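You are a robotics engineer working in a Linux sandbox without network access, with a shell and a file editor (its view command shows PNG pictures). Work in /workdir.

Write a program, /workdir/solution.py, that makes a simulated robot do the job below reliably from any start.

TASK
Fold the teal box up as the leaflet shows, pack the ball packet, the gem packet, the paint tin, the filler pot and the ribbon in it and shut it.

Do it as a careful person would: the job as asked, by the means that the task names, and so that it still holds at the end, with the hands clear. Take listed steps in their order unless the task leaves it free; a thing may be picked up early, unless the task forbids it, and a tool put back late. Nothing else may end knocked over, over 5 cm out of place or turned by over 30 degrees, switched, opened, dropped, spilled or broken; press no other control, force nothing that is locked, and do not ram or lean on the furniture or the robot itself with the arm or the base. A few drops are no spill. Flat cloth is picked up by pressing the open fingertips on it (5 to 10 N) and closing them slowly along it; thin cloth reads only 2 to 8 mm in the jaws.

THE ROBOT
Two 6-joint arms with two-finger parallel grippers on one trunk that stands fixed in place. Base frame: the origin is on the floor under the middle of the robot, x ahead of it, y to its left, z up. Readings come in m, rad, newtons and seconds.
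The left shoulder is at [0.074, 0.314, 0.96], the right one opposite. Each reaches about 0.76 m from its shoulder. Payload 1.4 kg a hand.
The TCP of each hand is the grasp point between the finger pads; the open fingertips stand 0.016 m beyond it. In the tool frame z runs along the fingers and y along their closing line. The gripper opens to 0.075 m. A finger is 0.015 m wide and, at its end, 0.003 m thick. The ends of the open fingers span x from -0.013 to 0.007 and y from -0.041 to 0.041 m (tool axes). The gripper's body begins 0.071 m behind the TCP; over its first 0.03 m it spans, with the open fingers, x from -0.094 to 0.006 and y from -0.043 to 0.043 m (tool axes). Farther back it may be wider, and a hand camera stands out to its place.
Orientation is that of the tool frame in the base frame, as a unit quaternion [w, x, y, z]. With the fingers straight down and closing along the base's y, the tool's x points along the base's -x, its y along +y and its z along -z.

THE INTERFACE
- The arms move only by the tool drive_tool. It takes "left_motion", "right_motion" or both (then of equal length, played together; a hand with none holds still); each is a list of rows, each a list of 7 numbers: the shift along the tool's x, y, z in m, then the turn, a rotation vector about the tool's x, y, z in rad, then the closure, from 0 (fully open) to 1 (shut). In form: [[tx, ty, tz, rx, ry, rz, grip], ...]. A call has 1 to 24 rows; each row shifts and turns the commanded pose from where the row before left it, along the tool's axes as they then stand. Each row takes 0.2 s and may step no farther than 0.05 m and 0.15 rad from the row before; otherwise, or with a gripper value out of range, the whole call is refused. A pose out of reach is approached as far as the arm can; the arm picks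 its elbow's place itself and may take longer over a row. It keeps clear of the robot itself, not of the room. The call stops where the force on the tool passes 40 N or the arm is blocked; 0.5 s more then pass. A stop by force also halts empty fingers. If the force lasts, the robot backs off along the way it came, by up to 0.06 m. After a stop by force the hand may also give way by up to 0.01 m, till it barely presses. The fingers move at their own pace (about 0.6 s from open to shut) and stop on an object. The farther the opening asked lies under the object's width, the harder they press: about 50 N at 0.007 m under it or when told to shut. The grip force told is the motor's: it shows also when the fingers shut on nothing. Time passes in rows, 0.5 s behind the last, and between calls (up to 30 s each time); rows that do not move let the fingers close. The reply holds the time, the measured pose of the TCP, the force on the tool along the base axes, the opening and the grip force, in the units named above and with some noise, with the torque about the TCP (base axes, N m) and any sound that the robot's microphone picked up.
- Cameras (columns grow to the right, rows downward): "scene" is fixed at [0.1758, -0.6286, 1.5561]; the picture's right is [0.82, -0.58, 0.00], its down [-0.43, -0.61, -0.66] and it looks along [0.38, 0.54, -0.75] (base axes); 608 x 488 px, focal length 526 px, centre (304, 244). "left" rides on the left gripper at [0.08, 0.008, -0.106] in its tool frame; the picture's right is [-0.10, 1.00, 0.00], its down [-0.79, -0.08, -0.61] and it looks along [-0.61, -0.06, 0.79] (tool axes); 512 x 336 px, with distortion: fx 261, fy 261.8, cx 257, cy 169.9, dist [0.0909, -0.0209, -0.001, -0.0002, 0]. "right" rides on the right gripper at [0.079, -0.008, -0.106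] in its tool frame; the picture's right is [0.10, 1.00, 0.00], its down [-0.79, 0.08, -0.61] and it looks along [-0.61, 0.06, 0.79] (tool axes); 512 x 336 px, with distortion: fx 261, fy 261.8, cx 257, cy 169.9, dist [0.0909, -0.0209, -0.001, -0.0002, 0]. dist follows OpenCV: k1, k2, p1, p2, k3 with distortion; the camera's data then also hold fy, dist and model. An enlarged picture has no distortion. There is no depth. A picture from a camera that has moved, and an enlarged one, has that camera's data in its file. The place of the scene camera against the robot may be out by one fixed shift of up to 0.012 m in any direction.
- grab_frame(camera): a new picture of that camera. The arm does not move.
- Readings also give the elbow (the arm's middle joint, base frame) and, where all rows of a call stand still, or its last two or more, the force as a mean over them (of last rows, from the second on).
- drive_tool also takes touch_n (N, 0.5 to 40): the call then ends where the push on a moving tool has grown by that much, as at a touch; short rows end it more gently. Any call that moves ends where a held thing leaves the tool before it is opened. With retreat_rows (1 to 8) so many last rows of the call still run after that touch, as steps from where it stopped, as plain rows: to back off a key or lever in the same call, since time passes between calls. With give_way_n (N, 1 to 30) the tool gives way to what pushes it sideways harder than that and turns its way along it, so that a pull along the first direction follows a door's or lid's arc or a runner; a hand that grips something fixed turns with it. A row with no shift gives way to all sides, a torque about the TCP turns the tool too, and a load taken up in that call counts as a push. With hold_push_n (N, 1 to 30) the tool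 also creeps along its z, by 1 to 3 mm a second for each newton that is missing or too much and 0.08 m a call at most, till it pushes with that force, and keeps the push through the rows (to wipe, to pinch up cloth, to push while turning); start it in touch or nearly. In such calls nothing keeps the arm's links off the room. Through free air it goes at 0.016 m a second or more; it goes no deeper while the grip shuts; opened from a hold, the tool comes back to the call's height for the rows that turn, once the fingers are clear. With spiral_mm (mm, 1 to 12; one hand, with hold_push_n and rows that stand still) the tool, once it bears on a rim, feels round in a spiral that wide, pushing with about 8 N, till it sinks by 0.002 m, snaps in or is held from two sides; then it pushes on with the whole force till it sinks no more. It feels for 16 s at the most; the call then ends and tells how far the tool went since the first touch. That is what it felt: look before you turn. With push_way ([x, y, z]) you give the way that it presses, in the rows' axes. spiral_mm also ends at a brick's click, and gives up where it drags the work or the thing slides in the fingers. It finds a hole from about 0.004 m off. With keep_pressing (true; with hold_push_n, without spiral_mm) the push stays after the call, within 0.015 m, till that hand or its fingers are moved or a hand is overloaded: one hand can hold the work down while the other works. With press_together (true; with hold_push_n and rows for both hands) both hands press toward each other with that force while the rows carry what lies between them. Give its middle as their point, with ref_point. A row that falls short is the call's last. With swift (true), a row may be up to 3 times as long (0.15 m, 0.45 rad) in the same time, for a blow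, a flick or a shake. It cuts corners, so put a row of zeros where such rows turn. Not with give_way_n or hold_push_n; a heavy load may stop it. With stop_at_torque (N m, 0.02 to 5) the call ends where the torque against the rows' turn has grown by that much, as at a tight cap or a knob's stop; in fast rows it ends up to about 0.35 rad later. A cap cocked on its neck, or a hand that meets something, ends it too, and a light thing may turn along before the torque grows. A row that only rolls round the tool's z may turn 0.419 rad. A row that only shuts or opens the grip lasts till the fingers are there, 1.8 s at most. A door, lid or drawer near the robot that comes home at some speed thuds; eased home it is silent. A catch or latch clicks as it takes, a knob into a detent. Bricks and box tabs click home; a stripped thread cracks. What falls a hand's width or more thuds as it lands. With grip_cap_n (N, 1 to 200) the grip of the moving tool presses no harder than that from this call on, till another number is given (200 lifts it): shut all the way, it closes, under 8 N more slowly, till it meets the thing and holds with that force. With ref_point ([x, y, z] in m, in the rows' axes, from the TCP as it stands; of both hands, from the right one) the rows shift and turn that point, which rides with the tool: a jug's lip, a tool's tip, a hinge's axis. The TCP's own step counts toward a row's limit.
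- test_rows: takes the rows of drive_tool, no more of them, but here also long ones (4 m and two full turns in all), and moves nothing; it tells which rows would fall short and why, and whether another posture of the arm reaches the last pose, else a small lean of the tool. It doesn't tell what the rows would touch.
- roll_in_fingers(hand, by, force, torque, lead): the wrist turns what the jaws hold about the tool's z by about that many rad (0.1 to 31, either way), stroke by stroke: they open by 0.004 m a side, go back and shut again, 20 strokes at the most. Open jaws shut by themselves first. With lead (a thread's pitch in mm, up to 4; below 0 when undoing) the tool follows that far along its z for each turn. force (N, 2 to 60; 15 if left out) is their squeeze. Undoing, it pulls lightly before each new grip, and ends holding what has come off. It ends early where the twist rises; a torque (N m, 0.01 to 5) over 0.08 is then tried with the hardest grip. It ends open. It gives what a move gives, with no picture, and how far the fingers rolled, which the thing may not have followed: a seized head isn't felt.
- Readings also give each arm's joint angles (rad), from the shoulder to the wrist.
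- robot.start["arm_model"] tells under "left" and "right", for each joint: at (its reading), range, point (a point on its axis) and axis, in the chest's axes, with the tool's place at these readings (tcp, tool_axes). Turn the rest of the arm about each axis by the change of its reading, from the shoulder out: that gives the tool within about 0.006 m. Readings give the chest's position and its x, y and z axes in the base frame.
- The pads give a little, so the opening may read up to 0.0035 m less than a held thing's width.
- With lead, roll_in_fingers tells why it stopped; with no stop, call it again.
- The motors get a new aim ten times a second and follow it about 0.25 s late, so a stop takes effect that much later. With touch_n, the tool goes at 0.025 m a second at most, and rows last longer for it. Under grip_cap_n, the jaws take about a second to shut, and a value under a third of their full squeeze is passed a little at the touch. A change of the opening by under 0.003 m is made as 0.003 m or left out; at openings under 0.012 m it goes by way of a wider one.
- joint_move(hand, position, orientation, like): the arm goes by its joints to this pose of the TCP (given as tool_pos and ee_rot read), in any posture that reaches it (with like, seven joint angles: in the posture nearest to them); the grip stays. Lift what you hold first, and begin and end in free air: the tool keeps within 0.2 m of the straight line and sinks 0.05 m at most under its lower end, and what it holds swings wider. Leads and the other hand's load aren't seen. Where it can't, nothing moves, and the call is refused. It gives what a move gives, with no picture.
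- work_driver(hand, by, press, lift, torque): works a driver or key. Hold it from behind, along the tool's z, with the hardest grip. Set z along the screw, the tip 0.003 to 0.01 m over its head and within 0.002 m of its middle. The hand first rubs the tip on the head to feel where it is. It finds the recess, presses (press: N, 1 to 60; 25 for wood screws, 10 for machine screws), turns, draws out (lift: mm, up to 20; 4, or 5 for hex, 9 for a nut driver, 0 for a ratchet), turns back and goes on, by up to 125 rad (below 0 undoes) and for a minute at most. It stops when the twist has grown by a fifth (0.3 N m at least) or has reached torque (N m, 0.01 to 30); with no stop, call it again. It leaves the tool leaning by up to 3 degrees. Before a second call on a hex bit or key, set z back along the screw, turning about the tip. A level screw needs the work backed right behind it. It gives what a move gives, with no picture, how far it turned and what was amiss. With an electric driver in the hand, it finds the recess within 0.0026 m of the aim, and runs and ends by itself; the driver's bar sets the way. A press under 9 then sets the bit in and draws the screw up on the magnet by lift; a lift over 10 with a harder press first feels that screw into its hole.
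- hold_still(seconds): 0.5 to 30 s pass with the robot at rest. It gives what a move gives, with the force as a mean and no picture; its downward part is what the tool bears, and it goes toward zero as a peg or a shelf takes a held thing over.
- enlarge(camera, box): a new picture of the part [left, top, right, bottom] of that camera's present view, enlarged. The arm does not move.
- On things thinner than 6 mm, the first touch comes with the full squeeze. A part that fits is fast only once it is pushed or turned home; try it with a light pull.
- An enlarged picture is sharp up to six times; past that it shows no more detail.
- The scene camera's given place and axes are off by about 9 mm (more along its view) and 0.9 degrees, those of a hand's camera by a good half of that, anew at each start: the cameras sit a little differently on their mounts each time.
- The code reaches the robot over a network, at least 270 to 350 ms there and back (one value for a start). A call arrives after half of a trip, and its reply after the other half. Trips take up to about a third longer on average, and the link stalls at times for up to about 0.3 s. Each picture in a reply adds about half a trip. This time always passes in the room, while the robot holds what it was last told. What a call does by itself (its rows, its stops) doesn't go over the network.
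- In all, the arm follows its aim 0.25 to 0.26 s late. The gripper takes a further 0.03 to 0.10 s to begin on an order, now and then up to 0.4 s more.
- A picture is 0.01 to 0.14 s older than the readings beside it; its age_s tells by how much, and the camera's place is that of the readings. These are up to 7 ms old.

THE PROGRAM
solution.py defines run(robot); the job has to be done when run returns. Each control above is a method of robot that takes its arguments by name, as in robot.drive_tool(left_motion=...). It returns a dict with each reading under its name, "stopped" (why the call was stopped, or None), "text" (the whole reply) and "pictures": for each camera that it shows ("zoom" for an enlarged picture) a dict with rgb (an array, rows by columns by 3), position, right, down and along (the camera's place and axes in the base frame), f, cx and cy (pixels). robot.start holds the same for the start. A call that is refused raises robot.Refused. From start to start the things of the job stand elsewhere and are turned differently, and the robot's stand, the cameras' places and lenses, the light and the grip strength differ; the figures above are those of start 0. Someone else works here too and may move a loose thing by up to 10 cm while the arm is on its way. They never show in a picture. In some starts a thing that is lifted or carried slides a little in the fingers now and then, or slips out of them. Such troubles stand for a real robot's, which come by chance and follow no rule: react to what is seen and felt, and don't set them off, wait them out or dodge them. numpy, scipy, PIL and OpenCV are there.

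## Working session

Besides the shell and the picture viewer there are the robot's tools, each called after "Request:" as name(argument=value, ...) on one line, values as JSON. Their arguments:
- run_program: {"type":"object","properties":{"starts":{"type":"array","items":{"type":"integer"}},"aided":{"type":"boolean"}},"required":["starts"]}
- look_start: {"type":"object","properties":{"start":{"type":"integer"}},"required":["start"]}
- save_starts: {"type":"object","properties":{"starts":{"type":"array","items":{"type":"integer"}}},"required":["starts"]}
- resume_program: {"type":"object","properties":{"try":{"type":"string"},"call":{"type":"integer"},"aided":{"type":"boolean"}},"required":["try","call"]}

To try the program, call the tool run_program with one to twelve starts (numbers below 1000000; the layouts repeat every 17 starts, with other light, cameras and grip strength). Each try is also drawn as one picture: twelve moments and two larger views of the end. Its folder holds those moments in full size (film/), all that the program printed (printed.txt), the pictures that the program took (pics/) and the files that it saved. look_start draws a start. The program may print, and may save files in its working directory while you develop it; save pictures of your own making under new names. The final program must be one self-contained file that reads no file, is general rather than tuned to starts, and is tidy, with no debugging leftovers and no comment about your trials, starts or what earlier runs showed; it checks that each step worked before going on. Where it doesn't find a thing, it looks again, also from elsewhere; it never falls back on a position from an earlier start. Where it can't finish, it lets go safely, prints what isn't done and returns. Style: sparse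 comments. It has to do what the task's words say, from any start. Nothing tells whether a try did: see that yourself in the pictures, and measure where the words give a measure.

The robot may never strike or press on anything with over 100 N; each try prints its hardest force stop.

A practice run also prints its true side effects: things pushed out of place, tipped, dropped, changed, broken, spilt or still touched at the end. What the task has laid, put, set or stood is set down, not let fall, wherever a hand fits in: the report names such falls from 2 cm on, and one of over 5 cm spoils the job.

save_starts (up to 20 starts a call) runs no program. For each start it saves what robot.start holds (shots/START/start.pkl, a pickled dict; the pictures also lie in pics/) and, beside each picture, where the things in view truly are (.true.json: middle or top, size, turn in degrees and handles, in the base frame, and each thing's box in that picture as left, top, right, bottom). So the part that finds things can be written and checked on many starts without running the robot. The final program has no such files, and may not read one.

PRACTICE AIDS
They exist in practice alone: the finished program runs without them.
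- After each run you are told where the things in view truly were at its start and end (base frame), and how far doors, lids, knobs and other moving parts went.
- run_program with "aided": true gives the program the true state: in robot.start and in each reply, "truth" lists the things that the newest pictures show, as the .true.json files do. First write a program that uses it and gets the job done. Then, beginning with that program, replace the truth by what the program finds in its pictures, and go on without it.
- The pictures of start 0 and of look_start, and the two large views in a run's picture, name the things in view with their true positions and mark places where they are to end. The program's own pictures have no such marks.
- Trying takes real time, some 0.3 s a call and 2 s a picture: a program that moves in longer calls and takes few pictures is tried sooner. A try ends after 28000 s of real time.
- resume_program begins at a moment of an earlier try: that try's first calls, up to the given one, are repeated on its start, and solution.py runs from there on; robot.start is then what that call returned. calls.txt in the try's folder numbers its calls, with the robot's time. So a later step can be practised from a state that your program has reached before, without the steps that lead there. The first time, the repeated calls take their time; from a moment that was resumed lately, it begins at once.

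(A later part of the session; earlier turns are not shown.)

View /workdir/pics/t.png

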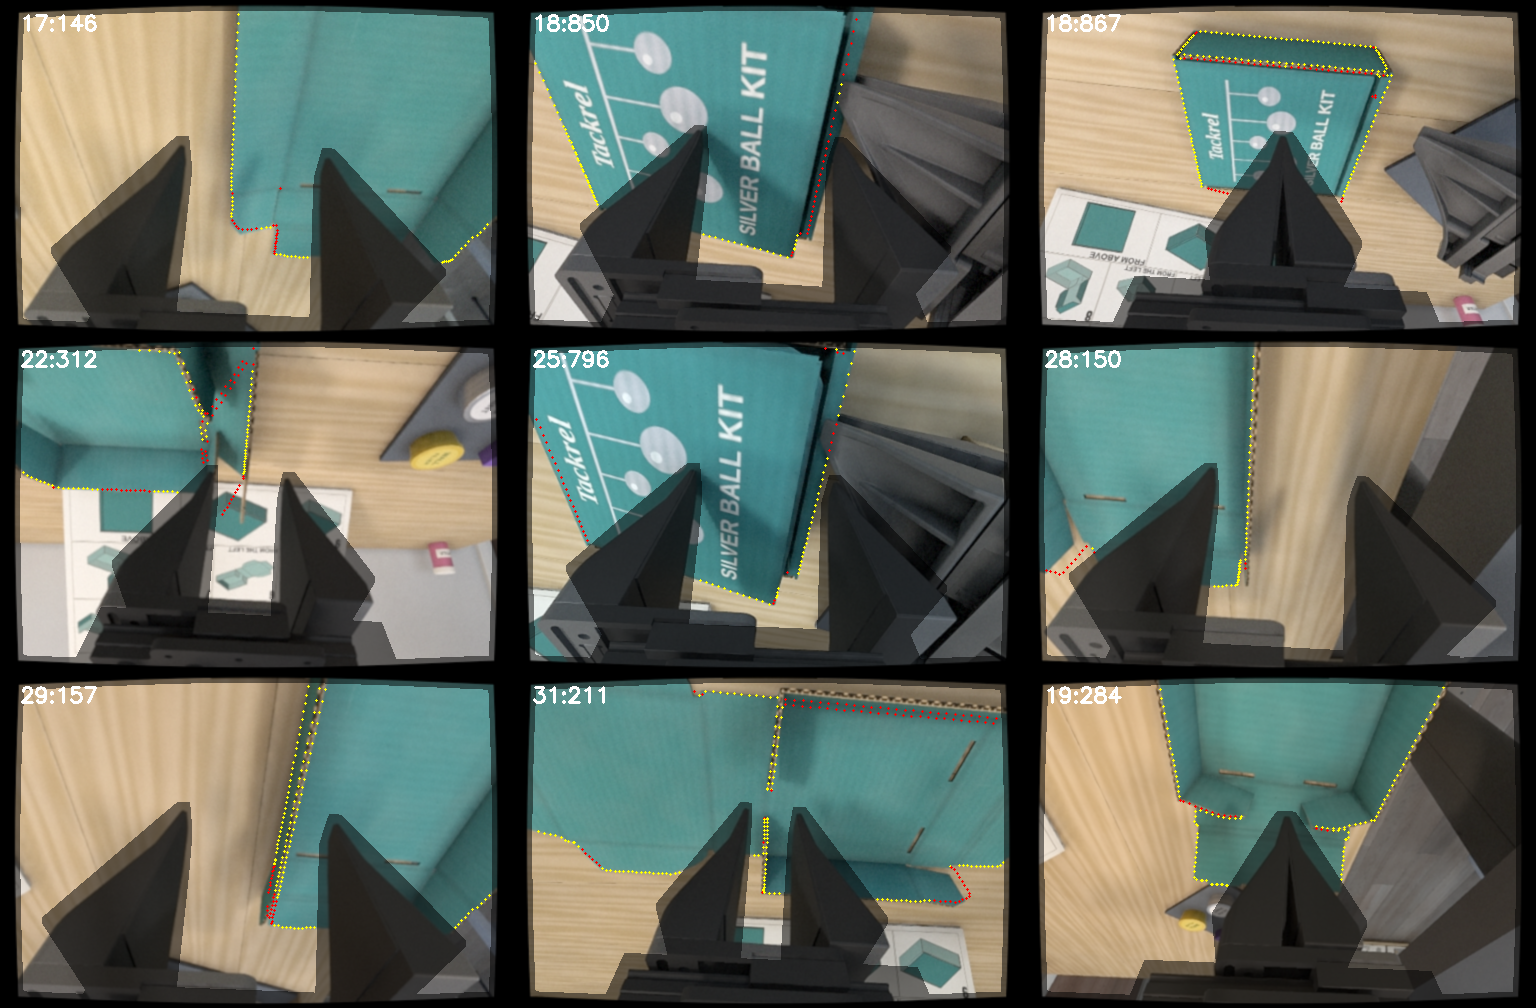

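```bash
cd /workdir && wc -l src/*.py
```

```text
  150 src/a_kin.py
  119 src/b_box.py
  247 src/c_see.py
  285 src/d_arm.py
  181 src/e_watch.py
  217 src/f_fold.py
  299 src/g_build.py
  315 src/h_pack.py
  130 src/i_shut.py
   48 src/j_run.py
 1991 total
```

```bash
cd /workdir && cat src/a_kin.py src/b_box.py
```

```text
import functools
import itertools
import re

import cv2
import numpy as np
from scipy.optimize import differential_evolution, least_squares
from scipy.spatial.transform import Rotation

X, Y, Z = np.eye(3)
RAD = np.pi / 180


def unit(v):
    v = np.asarray(v, float)
    return v / np.linalg.norm(v)


def rot(v):
    return cv2.Rodrigues(np.asarray(v, float))[0]


def rotvec(R):
    return Rotation.from_matrix(R).as_rotvec()


def frame(R=None, p=(0, 0, 0)):
    T = np.eye(4)
    if R is not None:
        T[:3, :3] = R
    T[:3, 3] = p
    return T


def inv(T):
    return frame(T[:3, :3].T, -T[:3, :3].T @ T[:3, 3])


def apply(T, p):
    return np.asarray(p, float) @ T[:3, :3].T + T[:3, 3]


def about(point, v):
    R = rot(v)
    return frame(R, point - R @ point)


def blend(A, B, s):
    R = A[:3, :3] @ rot(s * rotvec(A[:3, :3].T @ B[:3, :3]))
    return frame(R, (1 - s) * A[:3, 3] + s * B[:3, 3])


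def gap(A, B):
    return np.linalg.norm(A[:3, 3] - B[:3, 3]), np.linalg.norm(rotvec(A[:3, :3].T @ B[:3, :3]))


def aim(z, x):
    """Tool axes with the fingers along z and the camera side as near x as may be."""
    z = unit(z)
    x = unit(x - z * (z @ x))
    return np.column_stack([x, np.cross(z, x), z])


def heading(a):
    return np.array([np.cos(a), np.sin(a), 0.0])


def read_pose(reply, hand):
    w, x, y, z = reply[hand + "_ee_rot"]
    return frame(Rotation.from_quat([x, y, z, w]).as_matrix(), reply[hand + "_tool_pos"])


class Chain:
    """The six joints of one arm."""

    USED = [0, 1, 3, 4, 5, 6]
    MASSES = np.array([0, 1.4, 1.0, 0.47, 0.4, 0.7])

    def __init__(self, start, hand):
        model = start["arm_model"][hand]
        chest = np.array(start["chest position"])
        self.at = np.array(model["at"])[self.USED]
        self.range = np.array(model["range"])[self.USED]
        self.point = np.array(model["point"])[self.USED] + chest
        self.axis = np.array([unit(a) for a in np.array(model["axis"])[self.USED]])
        axes = np.array(model["tool_axes"])
        self.tool = frame(aim(axes[2], axes[0]), np.array(model["tcp"]) + chest)
        p, a = self.point, self.axis
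        wrist = p[5] + a[5] * ((p[4] - p[5]) @ a[5])
        self.wrist = apply(inv(self.tool), wrist)
        self.offset = np.linalg.norm((p[1] - p[0])[:2])
        self.links = [np.linalg.norm(v) for v in (p[2] - p[1], p[3] - p[2], wrist - p[3])]
        self.centres = [p[0], (p[1] + p[2]) / 2, (p[2] + p[3]) / 2, (p[3] + wrist) / 2, wrist,
                        apply(self.tool, [-0.04, 0, -0.09])]
        self.sign = np.array([a[0, 2], 1, 1, 1, -a[4] @ np.cross(a[1], unit(p[3] - wrist)),
                              a[5] @ self.tool[:3, 2]]).round()
        self.zero = np.zeros(6)
        self.zero = self.at - self.solve(self.tool)[0]
        self.range[2, 0] = self.zero[2] + 0.25

    def frames(self, q):
        T, out = np.eye(4), []
        for point, axis, turn in zip(self.point, self.axis, q - self.at):
            T = T @ about(point, axis * turn)
            out.append(T)
        return out

    def forward(self, q):
        return self.frames(q)[-1] @ self.tool

    def axes(self, frames):
        return (np.array([apply(T, p) for T, p in zip(frames, self.point)]),
                np.array([T[:3, :3] @ a for T, a in zip(frames, self.axis)]))

    def torques(self, q, point, force):
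        """What the joints have to give for a force at a point of the tool."""
        frames = self.frames(q)
        points, axes = self.axes(frames)
        return (axes * np.cross(apply(frames[-1] @ self.tool, point) - points, force)).sum(1)

    def weights(self, q):
        """What the joints have to give to carry the arm."""
        frames = self.frames(q)
        points, axes = self.axes(frames)
        centres = np.array([apply(T, c) for T, c in zip(frames, self.centres)])
        beyond = np.triu(np.ones((6, 6))) * self.MASSES
        return (axes * np.cross(beyond @ centres - beyond.sum(1)[:, None] * points, 9.81 * Z)).sum(1)

    def solve(self, T):
        """Joint angles, and where the elbow, the knuckle and the wrist then are."""
        wrist = apply(T, self.wrist)
        d = wrist - self.point[0]
        swing = np.arctan2(d[1], d[0])
        radial = heading(swing)
        normal = np.cross(Z, radial)
        z = T[:3, 2]
        u = unit(z - normal * (z @ normal))
        l1, l2, l3 = self.links
        shoulder = np.r_[self.point[0, :2], self.point[1, 2]] + self.offset * radial
        knuckle = wrist - l3 * u
        r, h = (knuckle - shoulder) @ radial, (knuckle - shoulder)[2]
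        c = (r * r + h * h - l1 * l1 - l2 * l2) / (2 * l1 * l2)
        bend = np.arccos(np.clip(c, -1, 1))
        rise = np.arctan2(h, r) + np.arctan2(l2 * np.sin(bend), l1 + l2 * np.cos(bend))
        pitch = rise - bend + np.pi / 2 - np.arctan2(u @ radial, -u[2])
        back = np.cross(normal, u)
        roll = np.arctan2(np.cross(back, T[:3, 0]) @ z, back @ T[:3, 0])
        q = self.zero + self.sign * [swing, -rise, bend, pitch, -np.arcsin(z @ normal), roll]
        elbow = shoulder + l1 * (np.cos(rise) * radial + np.sin(rise) * Z)
        return q, (elbow, knuckle, wrist)


TABLE = 0.740
CARD = 0.0028


def mirrored(points):
    return [(-x, y) for x, y in points[::-1]]


def build_panels():
    """name: (parent, hinge point, hinge axis, outline) in the flat blank; x to the far side, y to the front."""
    def whole(half):
        return half + mirrored(half)

    ear = [(84.8, 83.5), (133, 83.5), (133, 122.5), (123.2, 142.3), (84.8, 142.3)]
    wing = [(76.5, -295), (122.7, -276.2), (122.7, -193.5), (114, -176.3), (104.3, -162), (95.4, -152.1),
            (86, -146.3), (76.5, -145)]
    table = {
        "base": (None, (0, 0), X, whole([(81.5, -86.5), (81.5, 86.5)])),
        "front": ("base", (0, 86.5), X, whole([(83, 86.5), (83, 139.7)])),
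        "top": ("front", (0, 139.7), X, whole([(78.8, 139.7), (78.5, 146.5)])),
        "inner": ("top", (0, 146.5), X, whole([(78.5, 146.5), (75.5, 196.5)])),
        "back": ("base", (0, -86.5), -X, whole([(81.7, -139.7), (81.7, -86.5)])),
        "lid": ("back", (0, -139.7), -X, whole([(78.2, -302.4), (78.2, -139.7)])),
        "flap": ("lid", (0, -302.4), -X, whole([(60.7, -345.3), (72.5, -302.4)])),
    }
    for side, s in SIDES.items():
        flip = list if s > 0 else mirrored
        table[side] = ("base", (81.5 * s, 0), -s * Y, flip([(81.5, -83.5), (134.8, -83.5), (134.8, 83.5), (81.5, 83.5)]))
        table[side + " front ear"] = (side, (0, 83.5), X, flip(ear))
        table[side + " back ear"] = (side, (0, -83.5), -X, flip([(x, -y) for x, y in ear[::-1]]))
        table[side + " wing"] = ("lid", (76.5 * s, 0), -s * Y, flip(wing))
        table[side + " tab"] = ("inner", (0, 196.5), X, flip([(27, 196.5), (63, 196.5), (60, 199.5), (30, 199.5)]))
    return {name: (parent, np.r_[hinge, 0] / 1000, axis, np.array(outline) / 1000)
            for name, (parent, hinge, axis, outline) in table.items()}


def lineage(name):
    return [name] + lineage(PANELS[name][0]) if name else []


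def walls(outline):
    """Outward normals and offsets of a convex outline's edges."""
    d = np.roll(outline, -1, 0) - outline
    normal = np.c_[d[:, 1], -d[:, 0]] / np.linalg.norm(d, axis=1)[:, None]
    return normal, (normal * outline).sum(1)


def beyond(outline, points):
    normal, offset = walls(outline)
    return (points[..., :2] @ normal.T - offset).max(-1)


def build_rim(step=0.005):
    """Each panel as a slab of planes (flagged where they show teal), and points along the edges of its faces."""
    slabs, rows = [], []
    for i, (name, (parent, _, _, outline)) in enumerate(PANELS.items()):
        kin = [PANELS[n][3] for n in NAMES if n == parent or PANELS[n][0] == name]
        planes = [(0, 0, 1, CARD / 2, 1), (0, 0, -1, CARD / 2, 1)]
        for a, b, normal, offset in zip(outline, np.roll(outline, -1, 0), *walls(outline)):
            length = np.linalg.norm(b - a)
            count = max(1, int(length / step))
            points = a + np.outer((np.arange(count) + 0.5) / count, b - a)
            joined = np.min([beyond(k, points + 0.001 * normal) for k in kin], 0) < 0
            planes.append((*normal, 0, offset, joined.mean() > 0.6))
            rows += [(i, *p, z, *(b - a) / length, 0) for p in points for z in (CARD / 2, -CARD / 2) if length > 0.008]
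        slabs.append(np.array(planes, float))
    rows = np.array(rows)
    return slabs, rows[:, 0].astype(int), rows[:, 1:4], rows[:, 4:7]


SIDES = {"near": -1, "far": 1}
PANELS = build_panels()
NAMES = list(PANELS)
CREASES = [n for n in NAMES[1:] if not n.endswith("tab")]
SWINGS = np.array([[crease in lineage(name) for crease in CREASES] for name in NAMES])
SLABS, RIM_PANEL, RIM_AT, RIM_WAY = build_rim()
HULLS = [np.array([(*point, z) for a, b in zip(outline, np.roll(outline, -1, 0)) for point in np.linspace(a, b, 5)[1:]
                   for z in (CARD / 2, -CARD / 2)]) for *_, outline in PANELS.values()]


def lying(x, y, yaw):
    return frame(rot(Z * yaw), [x, y, TABLE + CARD / 2])


class Box:
    """Where the base lies and how far each crease is folded (degrees)."""

    def __init__(self, pose, fold=None):
        self.pose = pose
        self.fold = dict.fromkeys(NAMES[1:], 0.0) | (fold or {})
        self.frames = {"base": pose}
        for name in NAMES[1:]:
            parent, hinge, axis, _ = PANELS[name]
            self.frames[name] = self.frames[parent] @ about(hinge, axis * self.fold[name] * RAD)

    @property
    def spot(self):
        return self.pose[0, 3], self.pose[1, 3], np.arctan2(self.pose[1, 0], self.pose[0, 0])

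    def folded(self, fold):
        return Box(self.pose, self.fold | fold)

    def moved(self, pose):
        return Box(pose, self.fold)

    def hit(self, eye, rays):
        """How far along each ray the card is met, and whether it shows teal there."""
        depth, teal = np.full(len(rays), np.inf), np.zeros(len(rays), bool)
        for name, planes in zip(NAMES, SLABS):
            back = inv(self.frames[name])
            slope = rays @ (planes[:, :3] @ back[:3, :3]).T + 1e-12
            t = (planes[:, 3] - planes[:, :3] @ apply(back, eye)) / slope
            entries = np.where(slope < 0, t, -np.inf)
            enter = entries.max(1)
            met = (enter < np.where(slope > 0, t, np.inf).min(1)) & (enter > 0) & (enter < depth)
            depth[met], teal[met] = enter[met], planes[entries[met].argmax(1), 4] > 0
        return depth, teal
```

```bash
cd /workdir && cat src/c_see.py
```

```text
class View:
    """A picture freed of its lens's distortion; read is where the camera was read to be, pose where it is."""

    def __init__(self, picture):
        u, _, vt = np.linalg.svd(np.column_stack([picture["right"], picture["down"], picture["along"]]))
        self.read = self.pose = frame(u @ vt, picture["position"])
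        self.f = np.array([picture["f"], picture.get("fy", picture["f"])])
        self.centre = np.array([picture["cx"], picture["cy"]]) - 0.5
        K = np.array([[self.f[0], 0, self.centre[0]], [0, self.f[1], self.centre[1]], [0, 0, 1]])
        rgb = np.asarray(picture["rgb"], np.float32)
        self.size = np.array(rgb.shape[1::-1])
        maps = cv2.initUndistortRectifyMap(K, np.array(picture.get("dist", np.zeros(5)), float), None, K,
                                           rgb.shape[1::-1], cv2.CV_32FC1)
        self.valid = cv2.erode(cv2.remap(np.ones(rgb.shape[:2], np.float32), *maps, cv2.INTER_NEAREST),
                               np.ones((5, 5)), borderValue=0)
        self.rgb = cv2.GaussianBlur(cv2.remap(rgb, *maps, cv2.INTER_CUBIC).clip(0, 255), (0, 0), 0.6)
        self.teal = tealness(self.rgb)

    def odds(self):
        """At half size: 1 where card shows, -1 on wood, a little below 0 where anything else may hide the card."""
        odds = np.where(self.teal > 0.18, 1, np.where(colours(self.rgb)["wood"], -1, -0.3)) * self.valid
        return cv2.resize(odds, None, fx=0.5, fy=0.5, interpolation=cv2.INTER_AREA)

    def shape(self, box):
        """Where the box would show, at half size."""
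        mask = np.zeros(self.odds.shape, np.uint8)
        for T, corners in zip(box.frames.values(), HULLS):
            uv = self.project(apply(T, corners))
            uv = uv[uv[:, 0] != -1e3]
            if len(uv):
                cv2.fillConvexPoly(mask, cv2.convexHull(np.int32(8 * uv - 4)), 1, shift=4)
        return mask

    def agreement(self, box):
        return self.odds[self.shape(box) > 0].sum()

    def hide(self, parts):
        """Leaves out what these convex things cover."""
        for points in parts:
            cv2.fillConvexPoly(self.valid, cv2.convexHull(np.int32(self.project(points))), 0)
        self.valid = cv2.erode(self.valid, np.ones((7, 7)))

    @property
    def eye(self):
        return self.pose[:3, 3]

    def project(self, points):
        c = apply(inv(self.pose), points)
        return np.where(c[..., 2:] > 0.02, c[..., :2] / np.maximum(c[..., 2:], 0.02) * self.f + self.centre, -1e3)

    def rays(self, uv):
        n = (uv - self.centre) / self.f
        return np.concatenate([n, np.ones_like(n[..., :1])], -1) @ self.pose[:3, :3].T

    def holds(self, uv):
        return sample(self.valid, uv) > 0.99

    def gradient(self, points, normal):
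        """How a shift of each point moves its picture along the normal (px per m)."""
        c = apply(inv(self.pose), points)
        n = normal * self.f
        return np.c_[n, -(n * c[:, :2]).sum(1) / c[:, 2]] / c[:, 2:] @ self.pose[:3, :3].T


def sample(image, uv):
    if uv.size == 0:
        return np.zeros(uv.shape[:-1] + image.shape[2:], np.float32)
    grid = uv.astype(np.float32).reshape(len(uv), -1, 2)
    return cv2.remap(image, grid, None, cv2.INTER_LINEAR).reshape(uv.shape[:-1] + image.shape[2:])


def tealness(rgb):
    """About 0.3 or more on the card, near 0 on grey, below 0 on wood."""
    r, g, b = np.moveaxis(rgb, -1, 0)
    return (np.minimum(g, b + 0.25 * g) - r) / (g + 12)


def colours(rgb):
    r, g, b = np.moveaxis(rgb / (rgb.max(-1, keepdims=True) + 5), -1, 0)
    magenta, warm = np.minimum(r, b) - g > 0.04, (r > 0.9 * g) & (g - b > 0.13)
    yellow = warm & (2 * g - r - b > 0.22)
    return {"purple": magenta & (b > r), "pink": magenta & (b <= r), "yellow": yellow, "wood": warm & ~yellow,
            "white": ~magenta & (np.ptp([r, g, b], axis=0) < 0.18)}


class Rim:
    """The points of the card's edges where a view should pass from teal to something else."""

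    def __init__(self, box, view, panels=NAMES, width=1.0):
        chosen = np.isin(RIM_PANEL, [NAMES.index(n) for n in panels])
        panel = RIM_PANEL[chosen]
        F = np.array(list(box.frames.values()))[panel]
        at = np.einsum("nij,nj->ni", F[:, :3, :3], RIM_AT[chosen]) + F[:, :3, 3]
        uv = view.project(at)
        along = view.project(at + 0.001 * np.einsum("nij,nj->ni", F[:, :3, :3], RIM_WAY[chosen])) - uv
        length = np.linalg.norm(along, axis=1)
        keep = view.holds(uv) & (length > 0.1)
        panel, at, uv = panel[keep], at[keep], uv[keep]
        normal = along[keep, ::-1] * [1, -1] / length[keep, None]
        steps = np.array([-2.5 * width, -0.3, 0.3, 1.8 * width])
        steps = np.r_[steps, -steps[[3, 0]]]
        depth, teal = box.hit(view.eye, view.rays(uv + normal * steps[:, None, None]).reshape(-1, 3))
        depth, teal = depth.reshape(6, -1), teal.reshape(6, -1)
        bare = depth[1:3].min(0) > (at - view.eye) @ view.pose[:3, 2] - 0.005
        falls = teal[0] & teal[1] & ~teal[2] & ~teal[3]
        rises = teal[5] & teal[2] & ~teal[1] & ~teal[4]
        keep = bare & (falls | rises)
        self.panel, self.at, self.uv = panel[keep], at[keep], uv[keep]
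        self.normal = (normal * np.where(falls, 1, -1)[:, None])[keep]

    def score(self, view):
        inner, outer = (sample(view.teal, self.uv + k * self.normal) for k in (-2.5, 1.3))
        return np.where(np.abs(inner) < 0.1, -0.02, np.clip(inner.clip(None, 0.45) - outer, 0, 0.3) - 0.12).sum()

    def offsets(self, view, reach):
        """How far along its normal each point's nearest edge lies; nan where there is none."""
        steps = np.arange(-reach - 3, reach + 3.1, 0.5)
        uv = self.uv[:, None] + self.normal[:, None] * steps[:, None]
        rgb = sample(view.rgb, uv)
        green, teal = rgb[..., 1] - rgb[..., 0], tealness(rgb)
        drop = green[:, 3:-7] - green[:, 7:-3]
        before, peak, after = drop[:, :-2], drop[:, 1:-1], drop[:, 2:]
        inner, outer = teal[:, 2:-10], np.minimum(teal[:, 9:-3], teal[:, 11:-1])
        good = (peak >= before) & (peak > after) & (peak > 3) & (inner > 0.16) & (outer < 0.65 * inner - 0.02)
        good &= view.holds(uv[:, 6:-6])
        place = steps[6:-6] + 0.25 * (before - after) / np.minimum(before - 2 * peak + after, -1e-3)
        place = np.where(good, place, np.inf)
        best = place[np.arange(len(place)), np.abs(place).argmin(1)]
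        return np.where(np.isfinite(best), best, np.nan)


LYING = np.array([0.03, 0.03, 0.002, 0.008, 0.008, 0.2])
LOOSE = np.array([0.05, 0.05, 0.05, 0.2, 0.2, 0.2])


class Fit:
    """The box fitted to the edges in a view; slack tells how many degrees each crease may be off."""

    def __init__(self, box, view, slack=None, play=LYING, reaches=(12, 8, 5, 3, 2, 2), panels=NAMES):
        spread = np.r_[play, [(slack or {}).get(n, 1.0) * RAD for n in CREASES]]
        total = np.zeros(len(spread))
        self.box, self.count, self.share = box, 0, 0.0
        for reach in reaches:
            rim = Rim(box, view, panels)
            off = rim.offsets(view, reach)
            found = np.isfinite(off)
            if found.sum() < 20:
                return
            at, g, off = rim.at[found], view.gradient(rim.at[found], rim.normal[found]), off[found]
            hinges = [(apply(box.frames[n], PANELS[n][1]), box.frames[n][:3, :3] @ PANELS[n][2]) for n in CREASES]
            swing = np.column_stack([np.cross(at - point, g) @ axis for point, axis in hinges])
            J = np.c_[g, np.cross(at - box.pose[:3, 3], g), swing * SWINGS[rim.panel[found]]]
            scale, step = max(0.5, reach / 4), np.zeros(len(spread))
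            for _ in range(5):
                weight = 0.3 / scale ** 2 / (1 + ((off - J @ step) / scale) ** 2) ** 2
                info = J.T @ (J * weight[:, None]) + np.diag(spread ** -2)
                step = np.linalg.solve(info, J.T @ (weight * off) - total / spread ** 2)
            total += step
            pose = frame(rot(step[3:6]) @ box.pose[:3, :3], box.pose[:3, 3] + step[:3])
            box = Box(pose, {n: box.fold[n] + turn / RAD for n, turn in zip(CREASES, step[6:])})
        met = np.zeros(len(found), bool)
        met[found] = np.abs(off - J @ step) < 1.2
        shown = met | (np.abs(sample(view.teal, rim.uv - 2.5 * rim.normal)) > 0.1)
        self.box, self.count, self.share = box, met.sum(), met.sum() / shown.sum()
        self.covariance = np.linalg.inv(info)
        self.doubt = np.sqrt(np.diag(self.covariance))
        self.panel, self.met = rim.panel[shown], met[shown]

    @property
    def good(self):
        return self.count > (40 if self.share > 0.85 else 60) and self.share > 0.6 and self.doubt[:2].max() < 0.003

    def shows(self, crease):
        """Whether the edges that swing on this crease are where the fit has them, and settle its angle."""
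        met = self.met[SWINGS[self.panel, CREASES.index(crease)]]
        return met.sum() >= 6 and met.mean() > 0.5 and self.doubt[6 + CREASES.index(crease)] < 3 * RAD


def swung(box, view, unsure):
    """The box with these creases at the angles in their ranges that suit the view best: by its shape, then by its edges."""
    def misfit(angles):
        return -view.agreement(box.folded(dict(zip(unsure, angles))))

    if len(unsure) > 1:
        best = differential_evolution(misfit, list(unsure.values()), maxiter=14, popsize=12, tol=0, seed=0, polish=False).x
        box = box.folded(dict(zip(unsure, best)))
    for crease, (low, high) in unsure.items():
        later = set(list(unsure)[list(unsure).index(crease) + 1:])
        panels = [n for n in NAMES if crease in lineage(n) and not later & set(lineage(n))]
        boxes = [box.folded({crease: angle}) for angle in np.arange(low, high + 1, 1.5)]
        shapes = LAM * np.array([view.agreement(b) for b in boxes])
        box = max(((shape + Rim(b, view, panels).score(view), b) for shape, b in zip(shapes, boxes) if shape > shapes.max() - 3),
                  key=lambda option: option[0])[1]
    return box


LAM = 0.01


def guesses(box, view, span, turn, count=5):
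    """Poses on the table near the box's own at which its outline suits the view."""
    step = max(0.006, span / 14)
    zoom = view.f[0] / np.linalg.norm(view.eye - box.pose[:3, 3])
    rim = Rim(box, view, width=5 * zoom / 500)
    if len(rim.at) < 20:
        return []
    pick = np.linspace(0, len(rim.at) - 1, 120).astype(int)
    at, across = rim.at[pick], view.rays(rim.normal[pick] + view.centre) - view.pose[:3, 2]
    across *= 0.8 * step / np.linalg.norm(across, axis=1)[:, None]
    teal = cv2.GaussianBlur((view.teal.clip(0.05, 0.3) - 0.05) * view.valid, (0, 0), 0.5 * step * zoom)
    shifts = np.array([(x, y, 0) for x in np.arange(-span, span + 1e-6, step) for y in np.arange(-span, span + 1e-6, step)])
    scored = []
    for yaw in np.arange(-turn, turn + 1e-6, step / 0.2):
        T = about(box.pose[:3, 3], Z * yaw)
        inner, outer = (view.project(apply(T, at + k * across) + shifts[:, None]) for k in (-1, 1))
        score = ((sample(teal, inner) - sample(teal, outer)) * view.holds(outer)).sum(1)
        scored += [(score[i], frame(None, shifts[i]) @ T @ box.pose) for i in np.argsort(-score)[:3]]
    poses = []
    for _, pose in sorted(scored, key=lambda s: -s[0]):
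        if all(gap(pose, p)[0] > 2.5 * step or gap(pose, p)[1] > 12 * step for p in poses):
            poses.append(pose)
    return poses[:count]


def find_box(box, view, unsure=None, play=LYING, span=0.13, turn=0.6, reaches=(12, 8, 5, 3, 2, 2)):
    """Fits the box near where it was, else farther off; unsure gives the range of creases that have moved."""
    unsure = unsure or {}
    settled = [n for n in NAMES if not set(lineage(n)) & set(unsure)]
    slack = {n: 2 for n in CREASES if abs(box.fold[n]) > 5} | dict.fromkeys(unsure, 8)

    def attempt(pose):
        fit = Fit(box.moved(pose), view, slack, play, reaches, settled)
        if not unsure:
            return fit
        found = swung(fit.box if fit.count > 30 else box.moved(pose), view, unsure)
        return Fit(found.moved(lying(*found.spot)), view, slack, play, (6, 4, 3, 2, 2))

    fits = [attempt(box.pose)]
    for reach, swing in ((0.03, 0.15), (span, turn)):
        if fits[0].good and fits[0].share > 0.7:
            break
        fits += [attempt(pose) for pose in guesses(box, view, reach, swing, 3)]
        fits.sort(key=lambda f: -f.count * f.share)
    return fits[0]
```

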